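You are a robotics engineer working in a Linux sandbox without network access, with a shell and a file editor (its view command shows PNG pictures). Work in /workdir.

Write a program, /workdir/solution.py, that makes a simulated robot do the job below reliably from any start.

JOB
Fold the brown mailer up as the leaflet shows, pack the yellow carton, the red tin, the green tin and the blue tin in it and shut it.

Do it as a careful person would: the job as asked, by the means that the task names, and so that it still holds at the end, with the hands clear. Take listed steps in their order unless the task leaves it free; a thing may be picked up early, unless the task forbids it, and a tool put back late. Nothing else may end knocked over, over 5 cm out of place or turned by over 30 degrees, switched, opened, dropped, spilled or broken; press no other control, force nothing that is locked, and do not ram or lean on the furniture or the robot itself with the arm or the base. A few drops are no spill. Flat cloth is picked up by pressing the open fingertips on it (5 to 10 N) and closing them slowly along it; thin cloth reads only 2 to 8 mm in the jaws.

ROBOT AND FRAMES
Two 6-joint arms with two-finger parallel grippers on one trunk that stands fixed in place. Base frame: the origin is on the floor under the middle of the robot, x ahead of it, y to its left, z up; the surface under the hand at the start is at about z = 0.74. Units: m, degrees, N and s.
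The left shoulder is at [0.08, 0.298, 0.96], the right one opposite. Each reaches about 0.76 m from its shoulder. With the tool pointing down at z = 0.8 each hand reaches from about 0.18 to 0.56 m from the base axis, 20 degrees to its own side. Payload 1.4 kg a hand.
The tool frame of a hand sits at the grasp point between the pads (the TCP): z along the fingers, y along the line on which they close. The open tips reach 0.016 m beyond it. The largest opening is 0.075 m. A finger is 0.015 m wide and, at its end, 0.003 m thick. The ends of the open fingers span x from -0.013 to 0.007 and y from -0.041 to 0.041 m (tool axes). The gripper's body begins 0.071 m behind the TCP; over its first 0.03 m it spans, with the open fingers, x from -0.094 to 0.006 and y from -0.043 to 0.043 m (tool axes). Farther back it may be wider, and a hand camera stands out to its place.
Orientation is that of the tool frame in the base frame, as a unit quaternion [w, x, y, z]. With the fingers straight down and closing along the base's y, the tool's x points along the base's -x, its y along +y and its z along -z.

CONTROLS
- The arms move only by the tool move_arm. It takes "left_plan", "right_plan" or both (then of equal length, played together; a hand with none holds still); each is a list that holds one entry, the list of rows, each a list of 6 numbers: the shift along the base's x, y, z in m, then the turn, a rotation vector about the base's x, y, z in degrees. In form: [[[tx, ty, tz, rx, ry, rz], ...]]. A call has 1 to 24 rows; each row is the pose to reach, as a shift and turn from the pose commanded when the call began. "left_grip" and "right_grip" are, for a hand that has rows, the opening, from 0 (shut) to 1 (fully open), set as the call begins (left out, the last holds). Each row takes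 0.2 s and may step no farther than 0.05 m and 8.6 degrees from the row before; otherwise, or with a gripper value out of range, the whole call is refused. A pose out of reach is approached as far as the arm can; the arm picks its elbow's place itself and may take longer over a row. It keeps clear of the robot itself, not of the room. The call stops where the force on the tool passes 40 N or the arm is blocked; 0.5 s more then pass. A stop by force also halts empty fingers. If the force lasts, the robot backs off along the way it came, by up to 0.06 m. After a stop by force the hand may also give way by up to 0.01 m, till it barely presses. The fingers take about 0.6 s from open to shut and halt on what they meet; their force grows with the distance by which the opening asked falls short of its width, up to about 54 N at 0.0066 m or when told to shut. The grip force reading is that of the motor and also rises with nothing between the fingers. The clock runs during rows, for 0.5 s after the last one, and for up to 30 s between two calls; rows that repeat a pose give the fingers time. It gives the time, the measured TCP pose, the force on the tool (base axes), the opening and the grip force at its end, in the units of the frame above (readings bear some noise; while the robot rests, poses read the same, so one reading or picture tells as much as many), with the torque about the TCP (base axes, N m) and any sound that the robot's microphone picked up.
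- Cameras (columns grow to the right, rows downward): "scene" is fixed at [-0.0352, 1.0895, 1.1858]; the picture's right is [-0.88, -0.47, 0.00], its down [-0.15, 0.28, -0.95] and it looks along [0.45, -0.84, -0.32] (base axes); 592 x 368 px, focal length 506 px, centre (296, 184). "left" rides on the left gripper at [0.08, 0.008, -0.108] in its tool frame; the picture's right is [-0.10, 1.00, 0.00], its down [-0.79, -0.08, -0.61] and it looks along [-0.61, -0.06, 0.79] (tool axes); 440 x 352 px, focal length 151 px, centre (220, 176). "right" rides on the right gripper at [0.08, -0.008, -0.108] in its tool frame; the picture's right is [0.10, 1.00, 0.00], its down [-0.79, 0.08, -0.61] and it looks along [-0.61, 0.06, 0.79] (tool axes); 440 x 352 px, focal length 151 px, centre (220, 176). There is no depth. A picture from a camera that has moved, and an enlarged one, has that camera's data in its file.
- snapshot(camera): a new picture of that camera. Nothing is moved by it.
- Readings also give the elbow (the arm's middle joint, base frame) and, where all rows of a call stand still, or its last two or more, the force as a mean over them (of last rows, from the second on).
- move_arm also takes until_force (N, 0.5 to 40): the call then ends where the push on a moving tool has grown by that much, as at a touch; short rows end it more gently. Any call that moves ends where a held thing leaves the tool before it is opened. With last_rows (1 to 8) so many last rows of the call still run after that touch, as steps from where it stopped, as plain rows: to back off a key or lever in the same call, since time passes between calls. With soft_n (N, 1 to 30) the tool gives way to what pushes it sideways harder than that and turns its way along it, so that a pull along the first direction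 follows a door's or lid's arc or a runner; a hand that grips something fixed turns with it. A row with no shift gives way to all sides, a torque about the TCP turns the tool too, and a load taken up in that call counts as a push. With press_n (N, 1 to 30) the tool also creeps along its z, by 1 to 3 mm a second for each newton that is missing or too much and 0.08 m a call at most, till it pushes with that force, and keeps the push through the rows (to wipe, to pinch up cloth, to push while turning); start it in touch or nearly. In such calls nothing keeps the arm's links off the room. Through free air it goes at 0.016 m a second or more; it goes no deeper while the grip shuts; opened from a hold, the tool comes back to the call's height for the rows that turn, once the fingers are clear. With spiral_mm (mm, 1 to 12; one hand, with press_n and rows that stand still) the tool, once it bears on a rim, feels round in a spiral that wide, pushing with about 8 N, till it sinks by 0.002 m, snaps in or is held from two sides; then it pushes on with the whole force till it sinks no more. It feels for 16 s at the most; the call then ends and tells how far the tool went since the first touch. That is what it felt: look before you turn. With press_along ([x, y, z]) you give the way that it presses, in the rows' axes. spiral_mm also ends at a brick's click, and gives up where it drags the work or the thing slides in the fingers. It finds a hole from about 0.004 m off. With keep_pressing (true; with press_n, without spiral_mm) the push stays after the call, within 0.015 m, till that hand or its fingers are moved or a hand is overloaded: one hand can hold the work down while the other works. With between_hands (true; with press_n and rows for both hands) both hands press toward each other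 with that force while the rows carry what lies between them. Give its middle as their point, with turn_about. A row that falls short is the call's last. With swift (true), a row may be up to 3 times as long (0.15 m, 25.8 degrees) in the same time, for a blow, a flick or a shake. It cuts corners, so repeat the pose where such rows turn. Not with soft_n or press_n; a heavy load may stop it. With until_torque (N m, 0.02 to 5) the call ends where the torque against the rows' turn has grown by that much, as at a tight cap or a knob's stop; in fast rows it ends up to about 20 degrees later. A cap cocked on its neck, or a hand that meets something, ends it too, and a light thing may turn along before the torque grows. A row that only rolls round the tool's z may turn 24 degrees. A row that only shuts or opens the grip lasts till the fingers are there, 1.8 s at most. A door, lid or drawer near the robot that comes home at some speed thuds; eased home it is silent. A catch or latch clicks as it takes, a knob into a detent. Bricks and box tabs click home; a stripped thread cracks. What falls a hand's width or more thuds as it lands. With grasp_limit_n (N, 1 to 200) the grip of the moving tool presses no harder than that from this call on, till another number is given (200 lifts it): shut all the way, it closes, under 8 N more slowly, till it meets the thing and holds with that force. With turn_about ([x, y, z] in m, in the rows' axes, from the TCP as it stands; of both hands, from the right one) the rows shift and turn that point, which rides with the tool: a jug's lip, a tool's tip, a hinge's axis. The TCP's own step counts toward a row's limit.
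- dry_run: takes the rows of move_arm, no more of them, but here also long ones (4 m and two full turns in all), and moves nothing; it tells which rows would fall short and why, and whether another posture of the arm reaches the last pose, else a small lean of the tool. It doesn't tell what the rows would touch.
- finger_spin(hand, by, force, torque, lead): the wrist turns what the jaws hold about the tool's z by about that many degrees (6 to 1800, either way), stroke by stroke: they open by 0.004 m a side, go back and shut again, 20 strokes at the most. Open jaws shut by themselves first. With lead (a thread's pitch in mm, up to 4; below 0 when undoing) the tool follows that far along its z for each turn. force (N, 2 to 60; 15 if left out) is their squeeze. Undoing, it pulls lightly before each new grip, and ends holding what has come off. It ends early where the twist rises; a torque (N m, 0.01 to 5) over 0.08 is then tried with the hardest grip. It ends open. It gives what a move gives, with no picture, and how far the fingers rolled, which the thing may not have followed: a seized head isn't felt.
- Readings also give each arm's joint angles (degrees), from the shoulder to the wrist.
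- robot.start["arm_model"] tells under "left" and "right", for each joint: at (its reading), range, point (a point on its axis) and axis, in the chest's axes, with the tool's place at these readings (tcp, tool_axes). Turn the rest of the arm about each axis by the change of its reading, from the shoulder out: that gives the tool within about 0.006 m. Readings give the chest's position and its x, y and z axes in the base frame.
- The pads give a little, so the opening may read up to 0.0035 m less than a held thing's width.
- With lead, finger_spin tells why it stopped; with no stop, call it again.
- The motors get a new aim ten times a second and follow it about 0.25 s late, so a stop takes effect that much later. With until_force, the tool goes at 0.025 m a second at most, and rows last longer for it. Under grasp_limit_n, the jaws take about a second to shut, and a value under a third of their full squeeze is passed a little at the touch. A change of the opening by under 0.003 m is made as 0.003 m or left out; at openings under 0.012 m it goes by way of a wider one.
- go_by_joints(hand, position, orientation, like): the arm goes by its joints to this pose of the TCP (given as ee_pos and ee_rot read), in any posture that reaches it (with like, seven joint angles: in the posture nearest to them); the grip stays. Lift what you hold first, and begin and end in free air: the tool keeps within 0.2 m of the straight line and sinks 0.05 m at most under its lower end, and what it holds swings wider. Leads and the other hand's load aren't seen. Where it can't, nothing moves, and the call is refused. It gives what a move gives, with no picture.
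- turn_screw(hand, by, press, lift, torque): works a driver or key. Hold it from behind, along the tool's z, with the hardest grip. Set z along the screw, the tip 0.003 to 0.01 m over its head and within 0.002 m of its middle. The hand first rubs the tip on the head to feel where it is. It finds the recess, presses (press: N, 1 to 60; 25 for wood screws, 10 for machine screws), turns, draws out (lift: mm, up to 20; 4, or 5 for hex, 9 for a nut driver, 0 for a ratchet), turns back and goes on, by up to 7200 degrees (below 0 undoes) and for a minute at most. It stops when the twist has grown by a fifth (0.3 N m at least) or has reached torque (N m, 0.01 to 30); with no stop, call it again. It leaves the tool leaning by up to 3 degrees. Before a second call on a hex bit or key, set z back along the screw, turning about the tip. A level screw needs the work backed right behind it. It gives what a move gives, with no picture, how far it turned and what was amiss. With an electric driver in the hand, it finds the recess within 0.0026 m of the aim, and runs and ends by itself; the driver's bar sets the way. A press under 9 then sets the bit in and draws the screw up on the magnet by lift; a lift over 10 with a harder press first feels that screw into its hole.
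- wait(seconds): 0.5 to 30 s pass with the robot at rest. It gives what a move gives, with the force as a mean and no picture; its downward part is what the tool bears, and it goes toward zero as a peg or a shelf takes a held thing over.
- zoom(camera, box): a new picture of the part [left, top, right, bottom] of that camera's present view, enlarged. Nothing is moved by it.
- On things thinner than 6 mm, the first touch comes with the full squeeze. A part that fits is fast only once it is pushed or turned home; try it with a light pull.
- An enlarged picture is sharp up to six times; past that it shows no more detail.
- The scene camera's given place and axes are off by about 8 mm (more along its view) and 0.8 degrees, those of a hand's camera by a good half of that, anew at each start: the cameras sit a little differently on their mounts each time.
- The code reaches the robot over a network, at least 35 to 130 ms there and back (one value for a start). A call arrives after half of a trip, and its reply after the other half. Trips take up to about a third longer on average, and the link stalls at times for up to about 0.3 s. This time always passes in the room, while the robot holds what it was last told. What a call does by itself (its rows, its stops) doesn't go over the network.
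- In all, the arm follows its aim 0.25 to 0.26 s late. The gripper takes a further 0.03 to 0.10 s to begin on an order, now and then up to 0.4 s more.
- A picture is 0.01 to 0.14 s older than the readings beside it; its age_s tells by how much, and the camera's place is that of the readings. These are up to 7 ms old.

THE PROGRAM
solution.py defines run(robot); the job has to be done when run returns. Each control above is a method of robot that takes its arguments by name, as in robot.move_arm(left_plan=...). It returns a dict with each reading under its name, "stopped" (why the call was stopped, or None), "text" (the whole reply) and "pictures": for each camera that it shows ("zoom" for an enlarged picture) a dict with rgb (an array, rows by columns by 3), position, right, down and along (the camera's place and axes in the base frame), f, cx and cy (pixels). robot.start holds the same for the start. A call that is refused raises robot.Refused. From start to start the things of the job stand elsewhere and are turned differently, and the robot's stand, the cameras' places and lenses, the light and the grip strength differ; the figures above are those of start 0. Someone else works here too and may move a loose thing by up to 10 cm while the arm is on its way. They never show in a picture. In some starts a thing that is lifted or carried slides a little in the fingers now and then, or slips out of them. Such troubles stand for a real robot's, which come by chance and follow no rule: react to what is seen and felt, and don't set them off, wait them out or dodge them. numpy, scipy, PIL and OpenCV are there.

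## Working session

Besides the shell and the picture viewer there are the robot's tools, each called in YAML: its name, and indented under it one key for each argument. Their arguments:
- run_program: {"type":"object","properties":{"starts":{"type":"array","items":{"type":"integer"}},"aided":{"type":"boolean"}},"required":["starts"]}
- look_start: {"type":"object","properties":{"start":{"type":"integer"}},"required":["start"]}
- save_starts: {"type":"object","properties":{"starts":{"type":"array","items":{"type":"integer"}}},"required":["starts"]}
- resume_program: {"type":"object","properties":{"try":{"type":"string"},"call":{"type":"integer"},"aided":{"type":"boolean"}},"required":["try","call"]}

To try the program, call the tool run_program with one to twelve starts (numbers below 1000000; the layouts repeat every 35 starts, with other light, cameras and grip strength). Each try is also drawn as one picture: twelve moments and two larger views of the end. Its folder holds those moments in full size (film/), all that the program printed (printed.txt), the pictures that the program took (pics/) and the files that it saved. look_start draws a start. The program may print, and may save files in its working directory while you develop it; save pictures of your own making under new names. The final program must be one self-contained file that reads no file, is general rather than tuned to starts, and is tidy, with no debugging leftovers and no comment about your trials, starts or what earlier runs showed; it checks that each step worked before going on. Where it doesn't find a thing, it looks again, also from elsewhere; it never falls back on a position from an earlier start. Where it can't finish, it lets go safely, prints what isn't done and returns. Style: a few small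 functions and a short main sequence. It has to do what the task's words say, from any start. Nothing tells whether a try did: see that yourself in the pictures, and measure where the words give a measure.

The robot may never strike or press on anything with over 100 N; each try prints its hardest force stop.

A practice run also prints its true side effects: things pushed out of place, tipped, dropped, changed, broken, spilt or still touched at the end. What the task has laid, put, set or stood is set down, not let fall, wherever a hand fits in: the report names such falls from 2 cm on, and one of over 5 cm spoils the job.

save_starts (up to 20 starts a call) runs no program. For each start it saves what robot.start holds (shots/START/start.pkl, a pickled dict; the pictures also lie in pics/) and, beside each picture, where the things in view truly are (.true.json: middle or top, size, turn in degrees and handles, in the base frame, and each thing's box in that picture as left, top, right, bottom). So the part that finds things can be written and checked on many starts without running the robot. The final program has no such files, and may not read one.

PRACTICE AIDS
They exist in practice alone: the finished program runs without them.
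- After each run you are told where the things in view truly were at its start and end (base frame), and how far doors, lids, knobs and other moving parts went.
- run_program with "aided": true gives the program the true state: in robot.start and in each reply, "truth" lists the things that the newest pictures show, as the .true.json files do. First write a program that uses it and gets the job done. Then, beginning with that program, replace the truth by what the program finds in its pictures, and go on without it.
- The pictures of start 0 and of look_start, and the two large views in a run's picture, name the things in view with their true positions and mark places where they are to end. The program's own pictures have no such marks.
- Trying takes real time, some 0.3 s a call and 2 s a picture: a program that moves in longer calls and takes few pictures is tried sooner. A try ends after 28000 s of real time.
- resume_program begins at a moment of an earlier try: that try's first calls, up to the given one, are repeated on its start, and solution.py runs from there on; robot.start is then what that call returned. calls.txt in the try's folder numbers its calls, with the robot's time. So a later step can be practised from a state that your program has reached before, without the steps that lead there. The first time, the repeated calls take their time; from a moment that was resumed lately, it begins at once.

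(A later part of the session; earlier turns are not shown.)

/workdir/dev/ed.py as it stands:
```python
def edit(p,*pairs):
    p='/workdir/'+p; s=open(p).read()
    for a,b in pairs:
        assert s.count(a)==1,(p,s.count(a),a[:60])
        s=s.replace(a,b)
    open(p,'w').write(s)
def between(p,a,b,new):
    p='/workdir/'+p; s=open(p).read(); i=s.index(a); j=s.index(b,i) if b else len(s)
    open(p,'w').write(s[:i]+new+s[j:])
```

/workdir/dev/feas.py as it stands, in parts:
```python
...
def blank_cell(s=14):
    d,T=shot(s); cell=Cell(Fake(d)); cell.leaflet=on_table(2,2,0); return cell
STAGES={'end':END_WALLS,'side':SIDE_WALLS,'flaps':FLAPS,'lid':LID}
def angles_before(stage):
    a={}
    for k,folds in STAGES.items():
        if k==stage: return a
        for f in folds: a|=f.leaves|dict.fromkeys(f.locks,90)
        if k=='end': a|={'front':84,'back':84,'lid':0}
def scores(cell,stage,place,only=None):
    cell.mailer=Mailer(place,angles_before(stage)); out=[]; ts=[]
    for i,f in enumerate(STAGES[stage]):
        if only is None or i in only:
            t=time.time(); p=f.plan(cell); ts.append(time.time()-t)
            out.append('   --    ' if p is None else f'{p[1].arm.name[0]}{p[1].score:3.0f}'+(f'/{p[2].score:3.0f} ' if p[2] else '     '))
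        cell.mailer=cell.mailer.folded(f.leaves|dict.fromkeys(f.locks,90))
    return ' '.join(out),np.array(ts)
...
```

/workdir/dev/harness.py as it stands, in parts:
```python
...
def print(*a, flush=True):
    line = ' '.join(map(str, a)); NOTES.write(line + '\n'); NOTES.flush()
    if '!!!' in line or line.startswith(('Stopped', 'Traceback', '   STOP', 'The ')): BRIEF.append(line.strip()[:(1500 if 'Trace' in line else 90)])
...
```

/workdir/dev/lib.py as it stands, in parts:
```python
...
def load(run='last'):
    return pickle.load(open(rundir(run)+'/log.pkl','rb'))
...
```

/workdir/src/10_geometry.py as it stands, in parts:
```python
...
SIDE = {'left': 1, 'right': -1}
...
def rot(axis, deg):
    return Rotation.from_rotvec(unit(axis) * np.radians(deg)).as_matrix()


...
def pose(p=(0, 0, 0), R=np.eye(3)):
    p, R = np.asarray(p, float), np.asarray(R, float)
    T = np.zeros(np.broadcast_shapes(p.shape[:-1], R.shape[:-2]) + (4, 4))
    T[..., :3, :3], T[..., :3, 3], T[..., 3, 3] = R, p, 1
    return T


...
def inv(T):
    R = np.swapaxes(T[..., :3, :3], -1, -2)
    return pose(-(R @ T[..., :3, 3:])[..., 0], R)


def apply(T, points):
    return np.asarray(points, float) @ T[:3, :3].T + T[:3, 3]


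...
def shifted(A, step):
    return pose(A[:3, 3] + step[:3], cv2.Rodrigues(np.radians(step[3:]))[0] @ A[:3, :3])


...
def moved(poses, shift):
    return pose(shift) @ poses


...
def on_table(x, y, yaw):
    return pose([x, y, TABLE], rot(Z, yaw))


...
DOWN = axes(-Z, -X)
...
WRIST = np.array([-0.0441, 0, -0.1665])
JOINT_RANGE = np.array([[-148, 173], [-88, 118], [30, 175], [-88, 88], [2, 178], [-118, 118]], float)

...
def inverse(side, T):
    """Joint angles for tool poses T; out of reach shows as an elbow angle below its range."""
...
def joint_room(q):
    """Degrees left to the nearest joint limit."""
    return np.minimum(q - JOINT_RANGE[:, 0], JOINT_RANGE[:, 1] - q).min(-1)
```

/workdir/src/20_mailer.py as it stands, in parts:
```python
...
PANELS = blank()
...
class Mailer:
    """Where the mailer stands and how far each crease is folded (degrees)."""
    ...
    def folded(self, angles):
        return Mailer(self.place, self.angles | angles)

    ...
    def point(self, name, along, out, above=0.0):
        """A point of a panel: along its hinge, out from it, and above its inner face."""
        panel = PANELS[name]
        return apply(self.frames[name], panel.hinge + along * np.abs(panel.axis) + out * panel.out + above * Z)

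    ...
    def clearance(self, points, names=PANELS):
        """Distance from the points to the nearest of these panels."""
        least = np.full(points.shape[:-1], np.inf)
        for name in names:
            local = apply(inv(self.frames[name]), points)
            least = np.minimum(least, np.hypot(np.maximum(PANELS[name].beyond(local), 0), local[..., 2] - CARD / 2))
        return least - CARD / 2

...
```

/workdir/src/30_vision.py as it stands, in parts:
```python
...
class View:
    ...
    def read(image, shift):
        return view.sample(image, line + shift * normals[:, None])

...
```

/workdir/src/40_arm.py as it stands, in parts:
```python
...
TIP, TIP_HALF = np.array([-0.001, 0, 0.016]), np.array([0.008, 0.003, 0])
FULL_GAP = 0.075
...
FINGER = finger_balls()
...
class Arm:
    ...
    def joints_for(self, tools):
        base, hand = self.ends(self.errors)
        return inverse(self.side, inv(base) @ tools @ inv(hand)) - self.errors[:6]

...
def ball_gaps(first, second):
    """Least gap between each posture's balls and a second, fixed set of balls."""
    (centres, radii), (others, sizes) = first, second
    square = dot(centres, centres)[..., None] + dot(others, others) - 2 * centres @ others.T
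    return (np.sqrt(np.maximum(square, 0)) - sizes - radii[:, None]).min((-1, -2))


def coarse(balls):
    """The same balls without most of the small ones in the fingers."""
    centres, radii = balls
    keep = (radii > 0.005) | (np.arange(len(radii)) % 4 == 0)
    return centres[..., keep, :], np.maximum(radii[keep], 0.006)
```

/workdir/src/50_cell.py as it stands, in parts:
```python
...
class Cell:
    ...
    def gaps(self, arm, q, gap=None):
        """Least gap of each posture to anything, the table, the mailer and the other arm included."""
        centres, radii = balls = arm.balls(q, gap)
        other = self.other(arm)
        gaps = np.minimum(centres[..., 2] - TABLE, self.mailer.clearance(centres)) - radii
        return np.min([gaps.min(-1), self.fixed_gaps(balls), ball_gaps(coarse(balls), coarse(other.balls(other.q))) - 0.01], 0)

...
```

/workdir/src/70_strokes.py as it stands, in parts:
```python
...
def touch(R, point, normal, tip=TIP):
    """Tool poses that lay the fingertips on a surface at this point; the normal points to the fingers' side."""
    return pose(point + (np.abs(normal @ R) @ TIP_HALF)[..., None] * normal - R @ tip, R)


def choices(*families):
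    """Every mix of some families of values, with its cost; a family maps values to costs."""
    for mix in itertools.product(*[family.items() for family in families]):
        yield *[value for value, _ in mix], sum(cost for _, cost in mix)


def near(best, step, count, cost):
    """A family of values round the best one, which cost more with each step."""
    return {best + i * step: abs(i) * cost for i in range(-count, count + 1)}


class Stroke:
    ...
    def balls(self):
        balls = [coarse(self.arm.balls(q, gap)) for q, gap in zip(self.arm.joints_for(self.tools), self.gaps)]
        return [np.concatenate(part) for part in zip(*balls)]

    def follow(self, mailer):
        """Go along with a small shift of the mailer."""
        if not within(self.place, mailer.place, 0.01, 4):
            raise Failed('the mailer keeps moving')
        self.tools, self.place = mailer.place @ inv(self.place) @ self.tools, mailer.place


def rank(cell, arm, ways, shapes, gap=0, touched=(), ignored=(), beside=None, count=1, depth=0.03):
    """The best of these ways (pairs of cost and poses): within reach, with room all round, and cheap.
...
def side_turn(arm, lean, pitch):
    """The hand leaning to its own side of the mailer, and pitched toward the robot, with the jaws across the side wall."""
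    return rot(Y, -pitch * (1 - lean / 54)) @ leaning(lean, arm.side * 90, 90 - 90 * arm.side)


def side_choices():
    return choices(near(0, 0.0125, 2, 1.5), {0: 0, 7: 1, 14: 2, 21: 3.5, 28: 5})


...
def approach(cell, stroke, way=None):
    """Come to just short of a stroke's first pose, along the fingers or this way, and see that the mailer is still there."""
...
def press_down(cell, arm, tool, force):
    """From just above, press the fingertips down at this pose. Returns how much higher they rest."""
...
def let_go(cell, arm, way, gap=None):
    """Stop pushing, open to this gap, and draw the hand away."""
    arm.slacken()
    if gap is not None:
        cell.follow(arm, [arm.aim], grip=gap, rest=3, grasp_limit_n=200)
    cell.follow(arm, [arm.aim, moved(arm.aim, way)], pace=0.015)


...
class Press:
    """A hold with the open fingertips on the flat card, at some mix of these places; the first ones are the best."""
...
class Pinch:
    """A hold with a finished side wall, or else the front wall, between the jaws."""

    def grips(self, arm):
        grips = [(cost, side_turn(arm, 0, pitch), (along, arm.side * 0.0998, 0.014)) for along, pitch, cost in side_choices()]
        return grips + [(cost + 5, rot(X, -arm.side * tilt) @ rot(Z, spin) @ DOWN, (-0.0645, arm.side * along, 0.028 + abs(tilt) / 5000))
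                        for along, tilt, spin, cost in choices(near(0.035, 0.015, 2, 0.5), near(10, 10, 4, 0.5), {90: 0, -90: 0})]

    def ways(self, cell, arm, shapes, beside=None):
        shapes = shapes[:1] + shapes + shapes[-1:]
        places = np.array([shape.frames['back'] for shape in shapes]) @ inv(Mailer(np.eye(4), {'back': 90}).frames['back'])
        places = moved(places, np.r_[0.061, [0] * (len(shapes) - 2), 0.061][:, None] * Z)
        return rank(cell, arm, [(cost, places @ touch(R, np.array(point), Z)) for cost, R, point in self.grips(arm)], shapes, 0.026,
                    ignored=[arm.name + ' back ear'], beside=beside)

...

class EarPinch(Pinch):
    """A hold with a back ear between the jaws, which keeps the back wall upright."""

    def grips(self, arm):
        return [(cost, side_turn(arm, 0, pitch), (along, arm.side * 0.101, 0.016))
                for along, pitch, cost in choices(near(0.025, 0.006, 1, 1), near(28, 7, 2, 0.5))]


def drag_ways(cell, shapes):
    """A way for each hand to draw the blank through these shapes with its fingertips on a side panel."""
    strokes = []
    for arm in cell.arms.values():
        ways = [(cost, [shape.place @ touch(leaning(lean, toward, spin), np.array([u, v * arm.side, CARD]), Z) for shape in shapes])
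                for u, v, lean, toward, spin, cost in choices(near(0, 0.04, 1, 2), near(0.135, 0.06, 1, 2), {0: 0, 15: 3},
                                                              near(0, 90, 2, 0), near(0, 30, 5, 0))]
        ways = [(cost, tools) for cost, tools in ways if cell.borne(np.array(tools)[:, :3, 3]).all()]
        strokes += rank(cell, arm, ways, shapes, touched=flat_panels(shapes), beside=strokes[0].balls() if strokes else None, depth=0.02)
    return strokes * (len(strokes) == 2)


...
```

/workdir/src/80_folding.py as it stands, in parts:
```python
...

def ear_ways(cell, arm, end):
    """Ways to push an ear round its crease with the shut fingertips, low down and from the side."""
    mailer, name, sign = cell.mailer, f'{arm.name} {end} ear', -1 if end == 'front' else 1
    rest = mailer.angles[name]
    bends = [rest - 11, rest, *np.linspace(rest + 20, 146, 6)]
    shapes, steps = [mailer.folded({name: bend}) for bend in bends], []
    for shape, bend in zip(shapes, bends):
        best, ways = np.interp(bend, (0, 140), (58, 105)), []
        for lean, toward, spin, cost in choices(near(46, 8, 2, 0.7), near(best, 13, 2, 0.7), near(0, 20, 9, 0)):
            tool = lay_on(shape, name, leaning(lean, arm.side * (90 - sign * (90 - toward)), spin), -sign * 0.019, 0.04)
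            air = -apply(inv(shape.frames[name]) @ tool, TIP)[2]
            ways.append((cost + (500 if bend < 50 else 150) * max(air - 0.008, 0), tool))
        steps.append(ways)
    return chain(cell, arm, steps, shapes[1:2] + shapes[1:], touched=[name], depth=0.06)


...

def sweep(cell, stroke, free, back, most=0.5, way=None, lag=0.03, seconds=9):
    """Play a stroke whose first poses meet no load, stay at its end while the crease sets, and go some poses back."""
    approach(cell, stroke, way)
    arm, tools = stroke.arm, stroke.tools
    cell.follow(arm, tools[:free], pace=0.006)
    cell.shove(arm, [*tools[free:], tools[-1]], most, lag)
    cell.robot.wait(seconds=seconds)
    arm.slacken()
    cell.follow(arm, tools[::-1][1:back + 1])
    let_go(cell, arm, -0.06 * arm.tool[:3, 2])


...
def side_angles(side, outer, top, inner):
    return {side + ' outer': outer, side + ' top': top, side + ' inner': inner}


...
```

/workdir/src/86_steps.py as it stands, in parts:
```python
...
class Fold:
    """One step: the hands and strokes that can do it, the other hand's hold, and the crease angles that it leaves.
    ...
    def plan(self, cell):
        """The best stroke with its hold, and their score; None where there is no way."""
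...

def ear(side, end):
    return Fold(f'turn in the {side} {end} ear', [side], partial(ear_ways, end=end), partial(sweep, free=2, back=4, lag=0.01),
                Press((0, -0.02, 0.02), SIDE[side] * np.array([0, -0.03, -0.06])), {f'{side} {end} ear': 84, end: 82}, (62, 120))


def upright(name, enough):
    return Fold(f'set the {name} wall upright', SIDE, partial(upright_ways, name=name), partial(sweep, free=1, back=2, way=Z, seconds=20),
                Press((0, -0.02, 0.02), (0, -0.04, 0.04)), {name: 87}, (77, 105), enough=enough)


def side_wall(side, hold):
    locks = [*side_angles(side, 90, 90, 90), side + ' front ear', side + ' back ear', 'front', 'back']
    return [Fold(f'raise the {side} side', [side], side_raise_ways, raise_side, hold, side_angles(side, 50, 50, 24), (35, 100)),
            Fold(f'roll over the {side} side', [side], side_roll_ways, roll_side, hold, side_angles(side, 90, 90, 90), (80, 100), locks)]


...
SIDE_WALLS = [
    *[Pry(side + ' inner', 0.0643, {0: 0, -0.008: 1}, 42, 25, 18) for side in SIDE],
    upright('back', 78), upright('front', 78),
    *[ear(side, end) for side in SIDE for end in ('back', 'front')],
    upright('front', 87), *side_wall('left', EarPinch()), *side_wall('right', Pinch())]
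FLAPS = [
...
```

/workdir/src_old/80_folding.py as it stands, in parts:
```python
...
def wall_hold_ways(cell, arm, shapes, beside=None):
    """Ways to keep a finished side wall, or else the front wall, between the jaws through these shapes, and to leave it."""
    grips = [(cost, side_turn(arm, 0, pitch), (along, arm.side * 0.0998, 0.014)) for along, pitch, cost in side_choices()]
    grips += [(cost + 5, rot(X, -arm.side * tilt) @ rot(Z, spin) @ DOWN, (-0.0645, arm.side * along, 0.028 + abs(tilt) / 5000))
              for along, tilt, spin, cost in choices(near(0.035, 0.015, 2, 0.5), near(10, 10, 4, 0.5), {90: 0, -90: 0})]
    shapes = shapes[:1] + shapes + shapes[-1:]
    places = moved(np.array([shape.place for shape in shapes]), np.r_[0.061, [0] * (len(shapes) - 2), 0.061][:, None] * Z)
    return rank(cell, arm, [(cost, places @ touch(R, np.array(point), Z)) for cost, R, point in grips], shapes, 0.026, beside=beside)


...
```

```bash
cd /workdir && ls runs | tail -15; ls runs/075_start0 | head -30; grep -v -E "approach<|rehearsal" runs/075_start0/notes.txt | cut -c1-220 | tail -70
```

```text
074_start6
074_start7
074_start8
075_start0
075_start1
075_start10
075_start14
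075_start2
075_start3
075_start4
075_start5
075_start6
075_start7
075_start8
075_start9
calls.txt
film
film.png
log.pkl
notes.txt
pics
printed.txt
solution.py
state_1008.pkl
state_1050.pkl
state_1093.pkl
state_1136.pkl
state_115.pkl
state_1179.pkl
state_1222.pkl
state_209.pkl
state_236.pkl
state_260.pkl
state_284.pkl
state_325.pkl
state_358.pkl
state_395.pkl
state_428.pkl
state_491.pkl
state_517.pkl
state_544.pkl
state_56.pkl
state_578.pkl
state_609.pkl
state_645.pkl
== 491 pry up the left inner left 7  (real 649, waited 501)
   [517] inspect<do [391.3 -67.7  -0.9] err [-0.7  0.3  0.1] n747 s0.002 LI=17(20)
== 517 pry up the right inner right 7  (real 684, waited 528)
   [544] inspect<do [391.3 -69.9  -0.9] err [-0.7  1.1  0.1] n702 s0.002 LI=16(20) RI=20(20)
== 544 turn in the left back ear left 8/5  (real 736, waited 554)
   [578] inspect<do [391.7 -70.7  -0.7] err [-0.3 -0.7  0.3] n684 s0.004 back=81 LBE=85(86) LW=-0(7) LI=15(20)
== 578 turn in the left front ear left 10/5  (real 802, waited 597)
   [609] inspect<do [392.5 -71.6  -0.7] err [ 0.5 -1.6  0.3] n705 s0.003 front=80 LFE=86(84) LW=-0(7) LI=15(20)
== 609 turn in the right back ear right 9/8  (real 862, waited 640)
   [645] inspect<do [392.2 -70.6  -0.7] err [-0.8  0.4  0.3] n699 s0.002 back=83 LW=-0(7) RBE=82(85) RW=5(10)
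== 645 turn in the right front ear right 9/4  (real 934, waited 683)
   [679] inspect<do [393.8 -72.2  -0.7] err [-0.2 -0.2  0.3] n653 s0.003 front=75 LW=0(7) LI=15(20) RFE=89(85)
== 679 set the front wall upright right 12/7  (real 1000, waited 731)
   [706] inspect<do [393.6 -73.1  -0.8] err [-0.4 -1.1  0.2] n819 s0.003 front=86 LW=0(7) LI=15(20)
== 706 raise the left side left 4/9  (real 1047, waited 771)
   [722] take<do [398.3 -67.6  -5.8] err [-1.7  1.4  0.2] n404 s0.002 front=83(88) lid=4(-0) RBE=81(85) RW=3(10)
   !!! withdraw left Failed('the mailer keeps moving')
   [731] inspect<do [399.1 -68.4  -5.8] err [-0.9  0.6  0.2] n758 s0.004 LW=0(7) LO=-1 LT=0(0) LI=18(19)
   !!! NOT DONE raise the left side 731
== 731 set the front wall upright right 12/1  (real 1086, waited 794)
   [763] inspect<do [399.3 -69.3  -5.8] err [-0.7 -0.3  0.2] n735 s0.004 front=85 LW=0(7)
== 763 bring [390. -70.   1.]  (real 1141, waited 836)
   [794] inspect<bring [396.6 -68.3  -0.6] err [-1.4  0.7  0.4] n827 s0.004 LW=0(7)
== 794 raise the left side left 4/3  (real 1173, waited 865)
   [813] take<do [397.3 -67.7  -1.8] err [-0.7  0.3  0.2] n483 s0.002 RBE=81(89) RW=-1(10)
   !!! withdraw left Failed('the card does not give way')
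   [833] inspect<do [ 374.2 -121.6   10.5] err [ 0.2 -0.6  0.5] n577 s0.007 lid=-5(-0) LW=0(9) LO=34 LT=2 LI=14(20) RBE=80(85)
   !!! NOT DONE raise the left side 833
== 833 bring [390. -70.   1.]  (real 1219, waited 906)
   [862] inspect<bring [389.1 -68.8   1.5] err [-0.9  0.2  0.5] n738 s0.008 LW=0(9) LI=15(20)
== 862 set the front wall upright right 12/8  (real 1255, waited 933)
   [891] inspect<do [389.  -68.5   1.5] err [-1.   0.5  0.5] n769 s0.003 front=87 LW=0(9) LI=15(20) RW=6(10)
== 891 raise the left side left 4/6  (real 1294, waited 971)
   [903] take<do [395.3 -65.7  -2. ] err [-0.7  0.3 -0. ] n405 s0.001 back=92(88) RBE=80(87) RW=0(10)
   [926] inspect<do [389.8 -91.1   4.4] err [-0.2 -1.1  0.4] n784 s0.003 LW=0(6) LO=33 LT=13(1) LI=19(20) RBE=81(85)
   !!! NOT DONE raise the left side 926
== 926 set the front wall upright right 12/4  (real 1353, waited 1023)
   [958] inspect<do [389.7 -91.    4.4] err [-0.3 -1.   0.4] n728 s0.003 front=86 lid=-4(-0) LW=0(6) LT=6(1) LI=12(20)
== 958 roll over the left side left -1/6  (real 1395, waited 1064)
   [974] take<do [390.8 -88.3   3.4] err [-0.2  0.7  0.4] n358 s0.001 RBE=82(89) RW=4(10)
   STOP 985 stopped in row 2 (left hand): the held thing left the tool; the commanded pose is now the measured one shove<roll_side<do
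   SOUND 991 heard: click, click let_go<roll_side<do
   [1008] inspect<do [390.6 -97.7   1.5] err [-0.4 -0.7  0.5] n832 s0.002 LBE=81(90) LW=0(7) LO=88 LT=90(80) LI=90 RFE=86(77) RW=5(10)
== 1008 raise the right side right 4/5  (real 1458, waited 1121)
   [1025] take<do [388.9 -97.7   0.7] err [-1.1  0.3 -0.3] n434 s0.001 LW=0(7) LT=90(80) LI=90(99) RFE=85(77)
   [1050] inspect<do [390.8 -96.    1.9] err [-1.2  0.  -0.1] n753 s0.003 LW=0(7) LT=90(80) LI=90(99) RW=7(11) RO=0 RT=33(2) RI=17(45)
   !!! NOT DONE raise the right side 1050
== 1050 raise the right side right -5/4  (real 1518, waited 1177)
   [1068] take<do [388.7 -96.8   0.9] err [-1.3  1.2 -0.1] n535 s0.002 LW=0(7) LT=90(81) LI=90(99)
   [1093] inspect<do [389.2 -97.    1.2] err [-0.8  0.   0.2] n764 s0.003 LW=0(7) LT=90(81) RW=7(11) RO=1(5) RT=33(3) RI=19(46)
   !!! NOT DONE raise the right side 1093
== 1093 raise the right side right -3/4  (real 1576, waited 1232)
   [1111] take<do [386.3 -97.8   0.4] err [-1.7  0.2  0.4] n474 s0.002 LW=0(7) LT=90(81) LI=90(98)
   [1136] inspect<do [386.9 -97.    0.6] err [-1.1  1.   0.6] n775 s0.002 LW=0(7) LT=90(81) RBE=90(85) RW=5(10) RO=2(5) RT=31(2) RI=19(47)
   !!! NOT DONE raise the right side 1136
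== 1136 raise the right side right -3/3  (real 1638, waited 1291)
   [1154] take<do [384.3 -97.6  -0.1] err [-1.7  0.4 -0.1] n527 s0.002 LW=0(7) LT=90(81) LI=90(98)
   [1179] inspect<do [384.8 -97.2   0.2] err [-1.2 -0.2  0.2] n752 s0.004 LW=0(7) LT=90(81) RBE=90(85) RW=5(9) RO=3(6) RT=33(2) RI=19(48)
   !!! NOT DONE raise the right side 1179
== 1179 raise the right side right -5/3  (real 1692, waited 1342)
   [1197] take<do [381.5 -97.3  -0.6] err [-1.5  0.7  0.4] n510 s0.002 lid=3(-1) LW=0(7) LT=90(81) LI=90(98)
   [1222] inspect<do [381.3 -96.4  -0.4] err [-0.7  0.6  0.6] n760 s0.002 LW=0(7) LT=90(81) LI=90(98) RW=4(9) RO=6 RT=38(3) RI=19(52)
   !!! NOT DONE raise the right side 1222
== 1222 raise the right side right -9/5  (real 1748, waited 1395)
   [1240] take<do [378.2 -97.4  -1.1] err [-1.8  0.6 -0.1] n557 s0.002 lid=3(-0) LW=0(7) LT=90(81) LI=90(98)
   [1265] inspect<do [383.6 -92.5   1.9] err [-0.4 -0.5  0.9] n731 s0.003 LW=0(7) LT=90(81) RBE=92(85) RW=27(32) RO=8(12) RT=37(3) RI=21(54)
   !!! NOT DONE raise the right side 1265
Stopped, as there is no room to raise the right side. Not done: folding the mailer, packing it, shutting it.
   !!! back_off 1265 Failed('there is no room to raise the right side')
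== end 1267 real 1812 waited 1450 cpu 144
```

View /workdir/start0/pics/000_scene.png

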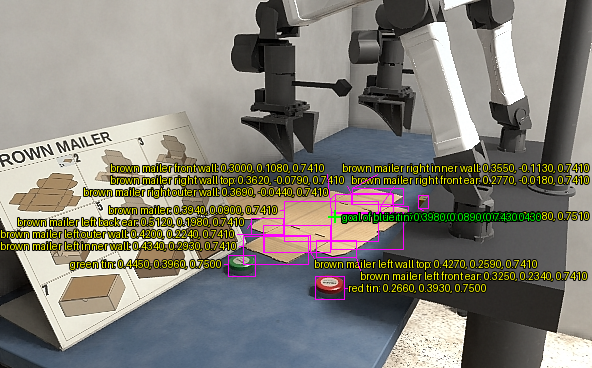

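```bash
cd /workdir && for d in runs/074_* runs/075_start{1,2,3,4,5,6,9,10,14}; do echo "#### $d"; grep -v -E "approach<|rehearsal" $d/notes.txt | awk '/== .*(raise|roll) /{c++} c>=1 && c<=3' | grep -E "== .*(raise|roll)|inspect<do|STOP|SOUND|withdraw" | sed -E 's/\(real.*//; s/inspect<do //; s/ n[0-9]+ s0\.[0-9]+//; s/err \[[^]]*\]//; s/; the commanded.*//' | cut -c1-170 | head -9; done
```

```text
#### runs/074_start0
#### runs/074_start14
#### runs/074_start2
#### runs/074_start6
#### runs/074_start7
== 1330 raise the left side left 7/5  
   [1366] [391.6 -34.1   0.6]  LO=48(48) LT=48(49) LI=22(22) RFE=78(85)
== 1366 roll over the left side left 0/5  
   SOUND 1400 heard: click, click press_down<roll_side<do
   [1410] [391.6 -35.6   0.5]  LFE=81(90) LO=92 LT=100(93) LI=87 RFE=76(85)
== 1410 raise the right side right 4/5  
   [1453] [392.8 -33.9   0. ]  RFE=75(87) RO=48(48) RT=38(43) RI=28(25)
#### runs/074_start8
== 1021 raise the left side left 0/7  
   [1055] [ 391.3 -112.9   -2.4]  LO=45 LT=33(43) LI=31(21)
== 1055 roll over the left side left 1/6  
   [1099] [ 392.  -111.6   -2.6]  LO=49 LT=17(44) LI=82(64)
== 1099 roll over the left side left 1/5  
   STOP 1122 stopped in row 2 (left hand): the held thing left the tool
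   STOP 1123 stopped in row 1 (left hand): the held thing left the tool
   [1142] [ 391.7 -108.    -2.1]  LO=52(52) LT=17(42) LI=91(69)
#### runs/075_start1
== 786 raise the left side left 4/6  
   !!! withdraw left Failed('the mailer keeps moving')
   [809] [400.  -67.8  -4.5]  LFE=88(82) LW=-0(14) LO=-0 LT=1(-1) LI=13(15) RFE=84(73) RBE=81(85)
== 809 raise the left side left 2/4  
   [848] [383.  -92.2   5.8]  LW=-0(26) LO=24 LT=19(1) LI=8(21) RFE=76(66) RBE=75(85)
   [879] [383.3 -94.    5.7]  front=87 LW=-0(25) LT=15(1) LI=5(21) RFE=75(66)
== 879 raise the left side left 1/1  
   [917] [ 377.3 -113.1   11.4]  LBE=81(84) LW=-0(54) LO=35(40) LT=13(1) LI=21(20)
   [978] [383.7 -70.2   3.5]  front=85 LFE=88(83) LBE=80(84) LW=-0(53) LI=12(19)
#### runs/075_start2
== 798 raise the left side left -1/6  
   !!! withdraw left Failed('the card does not give way')
   [835] [ 385.6 -109.1    3.6]  LBE=80(84) LO=35(34) LT=1(1) LI=13(20) RBE=83(87)
   [893] [389.8 -70.    1.4]  front=86 LBE=80(84) LI=15(20)
== 893 raise the left side left -1/7  
   [932] [388.2 -82.8   2.5]  LO=38(42) LT=15(1) LI=17(21)
== 932 roll over the left side left -3/7  
   [977] [387.4 -88.6   2.7]  LBE=80(90) LO=88 LT=90(69) LI=90
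#### runs/075_start3
== 675 raise the left side left 4/8  
   [715] [378.  -98.4   9.1]  LW=-0(36) LO=-3 LT=26 LI=19(38) RFE=86(76) RBE=81(86) RW=-7(-3)
   [775] [390.1 -71.6   1.1]  front=87 LW=-0(35) LI=15(37) RFE=85(76) RBE=81(86)
== 775 raise the left side left 4/5  
   [813] [377.7 -84.    7.6]  LW=-0(50) LO=-1(4) LT=23(4) LI=20(38) RW=-10(-3)
== 813 raise the left side left -5/2  
   [848] [374.4 -99.1   8.8]  LW=-0(52) LO=-1 LT=26(4) LI=16(38) RFE=79(68) RBE=75(86)
   [912] [ 388.7 -113.7    2.3]  front=85 lid=5(1) LW=-0(43) LT=25(4) LI=15(38) RW=-19(-2)
#### runs/075_start4
== 672 raise the left side left 4/1  
   [711] [377.5 -92.8   8.5]  LW=-0(37) LO=27 LT=10(1) LI=30(20) RFE=79(75) RBE=78(84)
   [740] [377.5 -95.6   8.4]  front=88 LW=-0(37) LO=28(34) LI=25(20)
== 740 raise the left side left 2/0  
   [777] [ 376.5 -110.     9. ]  lid=-5(1) LW=0(56) LO=36(46) LT=20(1) LI=17(13) RFE=74(67)
   !!! withdraw right Failed('the mailer is not where it was')
   !!! withdraw left Failed('the mailer is not where it was')
   !!! withdraw right Failed('the mailer is not where it was')
== 840 roll over the left side left -3/3  
#### runs/075_start5
== 963 raise the left side left -1/0  
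   [1001] [404.8 -66.9  -5.9]  LFE=84(66) LO=-1 LT=0 LI=15 RBE=80(85)
   [1031] [405.1 -68.   -5.9]  front=86 LFE=84(66) LI=14(17)
== 1031 raise the left side left -2/4  
   [1074] [407.5 -66.1  -7. ]  LFE=84(66) LBE=83(88) LO=-0(0) LT=-3(-2) LI=17(17)
   [1103] [407.5 -65.9  -7. ]  front=87 LFE=84(66) LBE=83(88)
== 1103 raise the left side left -2/4  
   [1143] [410.5 -64.3  -8.4]  LFE=83(66) LO=-1(0) LT=-1(-2) LI=15(16) RBE=80(85)
   [1174] [411.2 -63.7  -8.4]  front=86 LFE=83(66)
#### runs/075_start6
== 725 raise the left side left 4/3  
   [763] [400.  -72.7  -5.6]  LFE=84(88) LW=-0(52) LO=36(49) LT=18(1) LI=15(4)
== 763 roll over the left side left -3/4  
   STOP 786 stopped in row 2 (left hand): the force on the tool passed its limit at 43 N (the readings are from after the stop)
   !!! withdraw left Failed('a hand bumped into something')
   [797] [ 390.2 -146.     7. ]  LW=-0(52) LO=49 LT=7 LI=2(3) RFE=79(74) RBE=77(86)
== 829 roll over the left side left -6/-1  
   STOP 852 stopped in row 2 (left hand): the force on the tool passed its limit at 51 N (the readings are from after the stop)
   !!! withdraw left Failed('a hand bumped into something')
#### runs/075_start9
== 702 raise the left side left 4/4  
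   [745] [383.8 -83.   -5.1]  LW=-0(50) LO=34(43) LT=18(1) LI=18(12) RBE=82(86)
== 745 raise the left side left 5/2  
   [785] [378.  -92.3  -2.6]  LW=-0(64) LO=46(49) LT=6(1) LI=12(12)
== 785 roll over the left side left -1/3  
   STOP 810 stopped in row 2 (left hand): the force on the tool passed its limit at 45 N (the readings are from after the stop)
   !!! withdraw left Failed('a hand bumped into something')
   [821] [ 372.5 -158.3   10. ]  lid=-0(-6) LW=-0(64) LO=47 LT=12 LI=5(9) RFE=82(78) RW=-0(13)
   [885] [392.  -65.3   1.4]  front=87 LW=-0(64) LT=8(1) LI=1(9) RFE=82(78)
#### runs/075_start10
== 772 raise the left side left 4/2  
   [809] [379.5 -71.1  -1.4]  LW=-0(14) LO=49(52) LT=28(35) LI=29(23) RFE=87(82)
== 809 roll over the left side left -3/9  
   [859] [380.3 -71.2  -4.4]  LW=-0(14) LO=53 LT=42(35) LI=85(67) RFE=85(68) RBE=81(85)
   [891] [380.2 -71.4  -4.3]  front=85 LFE=81(85) LW=-0(14) LI=80(67) RFE=82(68)
== 891 roll over the left side left -3/3  
   STOP 920 stopped in row 2 (left hand): the held thing left the tool
   STOP 923 stopped in row 2 (left hand): the held thing left the tool
   [947] [385.1 -77.3  -4.6]  LFE=77(86) LW=-0(11) LO=48(48) LT=28(35) LI=80(70)
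#### runs/075_start14
== 737 raise the left side left 4/8  
   [779] [392.2 -71.9   0.8]  LO=-1 LT=27 LI=17 RFE=90(76)
== 779 raise the left side left 3/7  
   [819] [392.7 -73.7   0.2]  LO=0 LT=25(-0) LI=17(41) RFE=89(67)
== 819 raise the left side left 3/7  
   [860] [385.7 -95.2   5. ]  LW=-0(41) LO=-1 LT=22 LI=18(41) RFE=87(67)
```

```bash
cd /workdir && grep -n "STOP" runs/075_start8/notes.txt | head; cat > /tmp/t.py <<'E'
exec(open('/workdir/dev/lib.py').read())
L=load('075_start8')
for i,e in enumerate(L):
    s=e['r'].get('stopped')
    if s and '174' in s:
        for f in L[i-2:i+3]:
            r=f['r']; print(f['n'],f['name'],[k for k in f['kw']], r.get('stopped'))
            for h in SIDE:
                if h+'_plan' in f['kw']:
                    print('  ',h,len(f['kw'][h+'_plan'][0]),np.array(f['kw'][h+'_plan'][0][-1]), r[h+'_joint angles'], r[h+'_wrist_force'], r[h+'_ee_pos'])
        print(list(L[i]['r'].keys()))
        h=[h for h in SIDE if h+'_plan' in L[i]['kw']][0]
        prev=[f for f in L[:i] if h+'_ee_pos' in f['r']][-1]['r']; w,x,y,z=prev[h+'_ee_rot']; T=pose(prev[h+'_ee_pos'],Rotation.from_quat([x,y,z,w]).as_matrix())
        for row in L[i]['kw'][h+'_plan'][0]: print(inverse(SIDE[h],shifted(T,np.array(row))))
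L=load('075_start0')
print([ (e['n'],{k:v for k,v in e['r'].items() if 'sound' in k or 'heard' in k}) for e in L if 989<=e['n']<=992])
E
python3 /tmp/t.py; grep -n -A3 -B3 "STOP" runs/075_start3/notes.txt | cut -c1-200 | tail -12
```

```text
31:   STOP 256 stopped in row 3 (right hand): the force on the tool passed its limit at 40 N (the readings are from after the stop); the commande pry_up<do<attempt
76:   STOP 605 stopped in row 24 (right hand): the force on the tool passed its limit at 174 N (the readings are from after the stop); the comman travel<approach<sweep
78:   STOP 609 stopped in row 2 (right hand): the force on the tool passed its limit at 45 N (the readings are from after the stop); the commande travel<look_at<inspect
80:   STOP 611 stopped in row 2 (right hand): the force on the tool passed its limit at 40 N (the readings are from after the stop); the commande travel<look_at<inspect
603 move_arm ['left_plan'] None
   left 2 [-0.    0.01 -0.01  1.48  0.49  0.09] [45.9, 64.2, 0.0, 56.6, 48.2, 67.9, -58.6] [1.9, 0.1, 17.3] [0.4036, -0.0947, 0.7589]
604 move_arm ['left_plan'] None
   left 2 [-0.    0.01 -0.01  2.    0.67  0.1 ] [46.0, 64.3, 0.0, 56.8, 48.2, 68.5, -58.7] [-2.5, 3.3, 23.6] [0.4036, -0.0927, 0.757]
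605 move_arm ['right_plan', 'right_grip'] stopped in row 24 (right hand): the force on the tool passed its limit at 174 N (the readings are from after the stop); the commanded pose is now the measured one
   right 24 [  0.21   0.13  -0.21  28.68  34.16 -73.01] [-17.7, 95.4, 0.0, 13.6, 79.1, 27.5, 9.6] [-12.2, -14.1, 6.6] [0.5545, -0.2998, 0.775]
606 move_arm ['left_plan'] None
   left 2 [-0.01  0.02 -0.02  4.42  2.1   0.46] [45.8, 64.4, 0.0, 57.0, 48.2, 68.5, -58.7] [-1.2, -0.1, 27.1] [0.404, -0.0905, 0.7549]
607 move_arm ['right_plan'] None
   right 5 [-0.02 -0.04  0.02 -1.57  0.05  0.65] [-21.7, 89.6, 0.0, 16.6, 85.9, 31.4, 1.4] [-2.2, 1.1, 3.0] [0.5397, -0.3375, 0.8042]
['stopped', 't', 'left_ee_pos', 'left_ee_rot', 'left_wrist_force', 'left_wrist_torque', 'left_finger_gap', 'left_gripper_force', 'left_joint angles', 'left_elbow', 'right_ee_pos', 'right_ee_rot', 'right_wrist_force', 'right_wrist_torque', 'right_finger_gap', 'right_gripper_force', 'right_joint angles', 'right_elbow', "right joints allow a turn about the tool's z of", 'chest position', 'chest axes', 'stops so far', 'stopped in row 24 (right hand)', 'truth']
[-11.52  -4.5  108.36  68.81  88.32 -66.22]
[-11.28  -0.79 103.95  68.34  87.02 -61.84]
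[-11.05   2.93  99.53  67.87  85.71 -57.47]
[-10.82   6.65  95.11  67.41  84.41 -53.1 ]
[-10.59  10.36  90.7   66.94  83.1  -48.74]
[-10.36  14.08  86.27  66.49  81.8  -44.38]
[-10.14  17.8   81.85  66.03  80.49 -40.02]
[ -9.91  21.51  77.43  65.58  79.18 -35.66]
[ -9.69  25.23  73.    65.13  77.87 -31.31]
[ -9.47  28.94  68.58  64.69  76.56 -26.97]
[ -9.26  32.66  64.15  64.25  75.24 -22.62]
[ -9.04  36.37  59.72  63.81  73.92 -18.28]
[ -8.82  40.08  55.3   63.38  72.6  -13.94]
[ -9.19  44.47  52.45  65.52  70.99 -11.66]
[-9.55 48.86 49.6  67.66 69.37 -9.37]
[-9.91 53.26 46.73 69.81 67.75 -7.09]
[-10.28  57.67  43.84  71.98  66.13  -4.81]
[-10.64  62.09  40.93  74.16  64.5   -2.54]
[-11.01  66.53  37.98  76.35  62.88  -0.26]
[-11.37  70.99  34.99  78.57  61.26   2.01]
[-11.74  75.48  31.93  80.83  59.64   4.28]
[-8.41 79.81 31.09 81.53 57.42  5.6 ]
[-7.31 81.26 30.8  81.76 56.67  6.04]
[-7.31 81.26 30.8  81.76 56.67  6.04]
[(989, {}), (990, {}), (991, {'heard': 'click, click'}), (992, {})]
125-   [1081] take<do [376.4 -82.2   8.9] err [ 8.4 -4.2 -0.1] n398 s0.002 lid=4(-1) LBE=76(80) RFE=82(68) RBE=83(90) RW=-9(-2)
126-   [1104] inspect<do [351.2 -34.9  15. ] err [-6.8 56.1  0. ] n475 s0.027 LBE=76(80) LW=0(56) LO=38 LT=70 LI=39(39) RFE=82(68)
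127-== 1104 bring [390. -70.   1.]  (real 1972, waited 1218)
128:   STOP 1109 stopped in row 11 (right hand): the force on the tool passed its limit at 66 N (the readings are from after the stop); the command travel<drag<bring
129-   !!! back_off 1109 Failed('a hand bumped into something')
130-   [1115] inspect<bring [365.9 -92.7  14.3] err [ 7.9 -1.7 -0.7] n574 s0.009 LW=0(56)
131-   poor fit 0.097 [365.7 -92.1  14.3] front=86 back=90 lid=-3 LFE=84 LBE=76 LO=32 LT=72 LI=42 RFE=83 RBE=84 RW=-5 RI=19
```

```bash
cd /workdir && cp -r src /tmp/src_075 && cat > /tmp/e.py <<'E'
exec(open('dev/ed.py').read())
edit('src/10_geometry.py', ("[30, 175]", "[37, 175]"))
between('src/70_strokes.py', 'class EarPinch', 'def drag_ways', '''class EarPress:
    """A hold with an open fingertip on top of each ear of a side: closing them draws both end walls upright."""

    def ways(self, cell, arm, shapes, beside=None):
        mailer, ears = shapes[0], [f'{arm.name} {end} ear' for end in ('front', 'back')]
        tops = apply(inv(mailer.place), [mailer.point(name, sign * 0.029, 0.034) for name, sign in zip(ears, (-1, 1))])
        spot, rises = [tops[:, 0].mean() / 2, tops[:, 1].mean(), tops[:, 2].max()], np.r_[np.zeros(len(shapes)), 0.04][:, None] * Z
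        ways = [(cost, moved(mailer.place @ touch(rot(Z, spin) @ rot(Y, pitch) @ rot(X, roll) @ DOWN, np.array(spot), Z), rises))
                for spin, pitch, roll, cost in choices({90: 0, -90: 0}, near(0, 7, 3, 1.5), near(0, 3, 1, 3))]
        return rank(cell, arm, ways, shapes + shapes[:1], FULL_GAP, ears, beside=beside, depth=0.02)

    def take(self, cell, hold):
        approach(cell, hold, Z)
        arm = hold.arm
        press_down(cell, arm, hold.tools[0], 12)
        for gap, force in ((0.058, 16), (0.042, 20)):
            arm.push = -force * Z
            cell.follow(arm, [moved(arm.aim, -0.002 * Z)], grip=gap, rest=5, grasp_limit_n=8)

    def leave(self, cell, arm):
        let_go(cell, arm, 0.04 * Z)
        cell.follow(arm, [arm.aim], grip=FULL_GAP, grasp_limit_n=200)


''')
edit('src/70_strokes.py', ('''    def grips(self, arm):
        grips = [(cost, side_turn(arm, 0, pitch), (along, arm.side * 0.0998, 0.014)) for along, pitch, cost in side_choices()]
        return grips + [(cost + 5, rot(X, -arm.side * tilt) @ rot(Z, spin) @ DOWN, (-0.0645, arm.side * along, 0.028 + abs(tilt) / 5000))
                        for along, tilt, spin, cost in choices(near(0.035, 0.015, 2, 0.5), near(10, 10, 4, 0.5), {90: 0, -90: 0})]

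    def ways(self, cell, arm, shapes, beside=None):
''', '''    def ways(self, cell, arm, shapes, beside=None):
        grips = [(cost, side_turn(arm, 0, pitch), (along, arm.side * 0.0998, 0.014)) for along, pitch, cost in side_choices()]
        grips += [(cost + 5, rot(X, -arm.side * tilt) @ rot(Z, spin) @ DOWN, (-0.0645, arm.side * along, 0.028 + abs(tilt) / 5000))
                  for along, tilt, spin, cost in choices(near(0.035, 0.015, 2, 0.5), near(10, 10, 4, 0.5), {90: 0, -90: 0})]
'''), ("in self.grips(arm)], shapes", "in grips], shapes"))
edit('src/80_folding.py', ("def ear_ways(cell, arm, end):", "def ear_ways(cell, arm, end, far):"),
     ("*np.linspace(rest + 20, 146, 6)]", "*np.linspace(rest + 20, far, int((far - rest) / 26) + 1)]"),
     ("def sweep(", '''def draw_upright_ways(cell, arm):
    return EarPress().ways(cell, arm, [cell.mailer])


def draw_upright(cell, hold):
    EarPress().take(cell, hold)
    cell.robot.wait(seconds=20)
    EarPress().leave(cell, hold.arm)


def sweep('''))
edit('src/86_steps.py', ("def ear(side, end):", "def ear(side, end, far=155):"), ("partial(ear_ways, end=end)", "partial(ear_ways, end=end, far=far)"),
     ("def side_wall(side, hold):", "def side_wall(side, roll_hold):"),
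     ("raise_side, hold, side_angles(side, 50, 50, 24), (35, 100)),", "raise_side, Press((0, -0.02, 0.02), SIDE[side] * np.array([-0.03, -0.06, 0])),\n                 side_angles(side, 50, 50, 24), (35, 100)),"),
     ("roll_side, hold,", "roll_side, roll_hold,"),
     ("    upright('front', 87), *side_wall('left', EarPinch()), *side_wall('right', Pinch())]",
      """    Fold('draw the end walls upright', ['right'], draw_upright_ways, draw_upright, None, {'front': 88, 'back': 88}, (80, 105), enough=105),
    *side_wall('left', EarPress()), ear('right', 'back', 125), ear('right', 'front', 125), *side_wall('right', Pinch())]"""))
E
python3 /tmp/e.py; cat > /tmp/f.py <<'E'
exec(open('/workdir/dev/feas.py').read().split("if __name__")[0])
cell=blank_cell()
print([f.what for f in SIDE_WALLS])
for p in [(0.39,-0.07,1),(0.375,-0.07,1),(0.39,-0.11,1),(0.36,-0.07,1),(0.39,-0.03,1),(0.375,-0.07,8),(0.375,-0.07,-7)]:
    s,t=scores(cell,'side',on_table(*p)); print(p,s,t.sum().round())
E
python3 /tmp/f.py
```

```text
['pry up the left inner', 'pry up the right inner', 'set the back wall upright', 'set the front wall upright', 'turn in the left back ear', 'turn in the left front ear', 'turn in the right back ear', 'turn in the right front ear', 'draw the end walls upright', 'raise the left side', 'roll over the left side', 'turn in the right back ear', 'turn in the right front ear', 'raise the right side', 'roll over the right side']
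(0.39, -0.07, 1) l  6      r  6      l  1/  7  r 12/  6  l  6/  7  l  9/  3  r  9/  6  r  9/  4  r 12      l  3/  1  l -4/  4  r 10/  6  r  9/  9  r  4/  2  r -3/  2  24.0
(0.375, -0.07, 1) l  6      r  6      r  3/  1  r 12/  6  l 10/  7  l  9/  3  r  9/  6  r  9/  4  r 12      l  3/  1  l -4/  4  r 10/  6  r  9/  9  r  4/  1  r -3/  2  28.0
(0.39, -0.11, 1) l  6      r  6      l -1/  7  r 12/  6  l  6/  7  l  9/  3  r  7/  6  r  9/  5  r 12      l  3/  1  l -4/  3  r 10/  6  r  9/  9  r  3/  2  r -3/  2  24.0
(0.36, -0.07, 1) l  6      r  6      r  3/  1  r 11/  1  l 10/  6  l  9/  3  r  9/  6  r  5/  4  r 12      l  2/  1     --     r 10/  6  r  9/  8  r  3/  1  r -5/  2  29.0
(0.39, -0.03, 1) l  6      r  6      l  3/  7  r 12/  4  l  8/  7  l  9/  3  r  9/  5  r 10/  5  r 12      l  3/  1  l -4/  2  r 10/  6  r  9/  9  r  3/  2  r -3/  2  28.0
(0.375, -0.07, 8) r  6      r  6      l  3/  2  r 12/  6  l 10/  7  l  7/  3  r  6/  6  r 10/  5  r 12      l  2/  1  l -5/  3  r 10/  7  r  9/  9  r  4/  1  r -3/  2  27.0
(0.375, -0.07, -7) l  6      r  6      r  3/  2  r 12/  2  l  5/  7  l  9/  3  r  9/  5  r  4/  3  r 12      l  3/  1  l -4/  1  r 10/  6  r  9/  8  r  3/  2  r -3/  2  27.0
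```

```bash
cd /workdir && cat >> dev/feas.py <<'E'
E
python3 - <<'E'
s=open('/workdir/dev/feas.py').read()
a,b=s.split("if __name__")
a+='''def upto(cell,stage,place,i):
    cell.mailer=Mailer(place,angles_before(stage))
    for f in STAGES[stage][:i]: cell.mailer=cell.mailer.folded(f.leaves|dict.fromkeys(f.locks,90))
    return STAGES[stage][i]
def describe(cell,s,beside=None,skip=()):
    arm=s.arm; J=arm.joints_for(s.tools); L=inv(s.place)@s.tools; cats={}
    for step,shape in enumerate(s.shapes):
        centres,radii=balls=arm.balls(J[step][None],s.gaps[step]); back=np.r_[np.tile(TIP[2]-FINGER[:,2],2),np.ones(len(radii)-2*len(FINGER))]
        for n in PANELS:
            if n in skip: continue
            g=(shape.clearance(centres[0],[n])-radii)[back>0.02]; cats[n]=min(cats.get(n,(9,)),(round(g.min()*1000,1),step,int(g.argmin())))
        if beside is not None: cats['beside']=min(cats.get('beside',(99,)),(round(((ball_gaps(coarse(balls),beside)-0.014)/2)[0]*1000,1),step))
    k=min(2,len(L)-1)
    print(arm.name,'score %.1f'%s.score,'reach %.0f'%joint_room(J).min(),'gap',s.gaps[0],'tip',apply(L[0],TIP)*1000,'z',L[0,:3,2],'x',L[0,:3,0],'\\n    q',J[0].round(),J[-1].round(),sorted(cats.items(),key=lambda c:c[1])[:4])
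'''
open('/workdir/dev/feas.py','w').write(a+"if __name__"+b)
E
cat > /tmp/f.py <<'E'
exec(open('/workdir/dev/feas.py').read().split("if __name__")[0])
cell=blank_cell()
for i in (9,10,13,14):
    f=upto(cell,'side',on_table(0.39,-0.07,1),i); p=f.plan(cell); print(f.what); n=p[1].arm.name
    describe(cell,p[1],skip=[n+' '+x for x in ('inner','top','outer','front ear','back ear')]); describe(cell,p[2],p[1].balls())
E
python3 /tmp/f.py
```

```text
raise the left side
left score 3.2 reach 34 gap 0 tip [-25.   243.4    5.43] z [-0.   -0.81 -0.59] x [-1.  0.  0.] 
    q [ -4.  47. 115.  22.  36.  -4.] [ 43.  26. 112.  18.  98.  40.] [('base', (9,)), ('front', (9,)), ('back', (9,)), ('lid', (9,))]
right score 0.7 reach 39 gap 0.045 tip [  0.  -30.    7.5] z [ 0.29  0.51 -0.81] x [-0.4  -0.7  -0.59] 
    q [ 25.  28. 131. -10.  70. -31.] [ 19.  10. 136.   5.  67. -36.] [('front', (np.float64(7.3), 0, 19)), ('base', (9,)), ('back', (9,)), ('lid', (9,))]
roll over the left side
left score -4.3 reach 54 gap 0.075 tip [-22.5  156.59  76.85] z [ 0.09 -0.62 -0.78] x [-0.99  0.   -0.11] 
    q [ 17.  25. 120.  16.  56.  22.] [ 44.  37. 108.  20. 105.  43.] [('left wing', (np.float64(2.2), 2, 58)), ('lid', (np.float64(8.8), 2, 47)), ('base', (9,)), ('front', (9,))]
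right score 4.1 reach 18 gap 0.075 tip [   0.   -103.55   65.72] z [ 0.05  0.12 -0.99] x [-0.    0.99  0.12] 
    q [ 11.  22. 118.  36.  84. 100.] [ 11.  18. 114.  45.  84. 100.] [('beside', (np.float64(8.6), 0)), ('right wing', (np.float64(8.6), 1, 19)), ('base', (9,)), ('front', (9,))]
raise the right side
right score 4.0 reach 26 gap 0 tip [ -25.   -243.4     5.43] z [-0.    0.81 -0.59] x [-1. -0. -0.] 
    q [-24.  60.  89.  62.  43. -39.] [ 22.  12. 132.  11.  89.  19.] [('base', (9,)), ('front', (9,)), ('back', (9,)), ('lid', (9,))]
left score 2.3 reach 57 gap 0.045 tip [-20.    30.     6.05] z [ 0.39 -0.11 -0.91] x [-0.88  0.24 -0.41] 
    q [ 50.  44.  96.  20. 104.  34.] [ 53.  31.  99.  31. 105.  37.] [('base', (9,)), ('front', (9,)), ('back', (9,)), ('lid', (9,))]
roll over the right side
right score -2.7 reach 44 gap 0.075 tip [ -22.5  -156.59   76.85] z [ 0.09  0.62 -0.78] x [-0.99 -0.   -0.11] 
    q [ -7.  28. 114.  38.  52. -10.] [ 25.  24. 131.   6.  98.  22.] [('right wing', (np.float64(4.0), 2, 58)), ('lid', (np.float64(8.8), 2, 23)), ('base', (9,)), ('front', (9,))]
left score 2.1 reach 35 gap 0.026 tip [-22.11  99.8   89.18] z [ 0.1  -0.   -0.99] x [-0.99  0.   -0.1 ] 
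    q [39. 38. 85. 53. 94. 40.] [42. 33. 96. 41. 99. 42.] [('left inner', (np.float64(7.1), 1, 28)), ('left top', (np.float64(7.1), 2, 39)), ('left outer', (np.float64(7.2), 1, 0)), ('base', (9,))]
```

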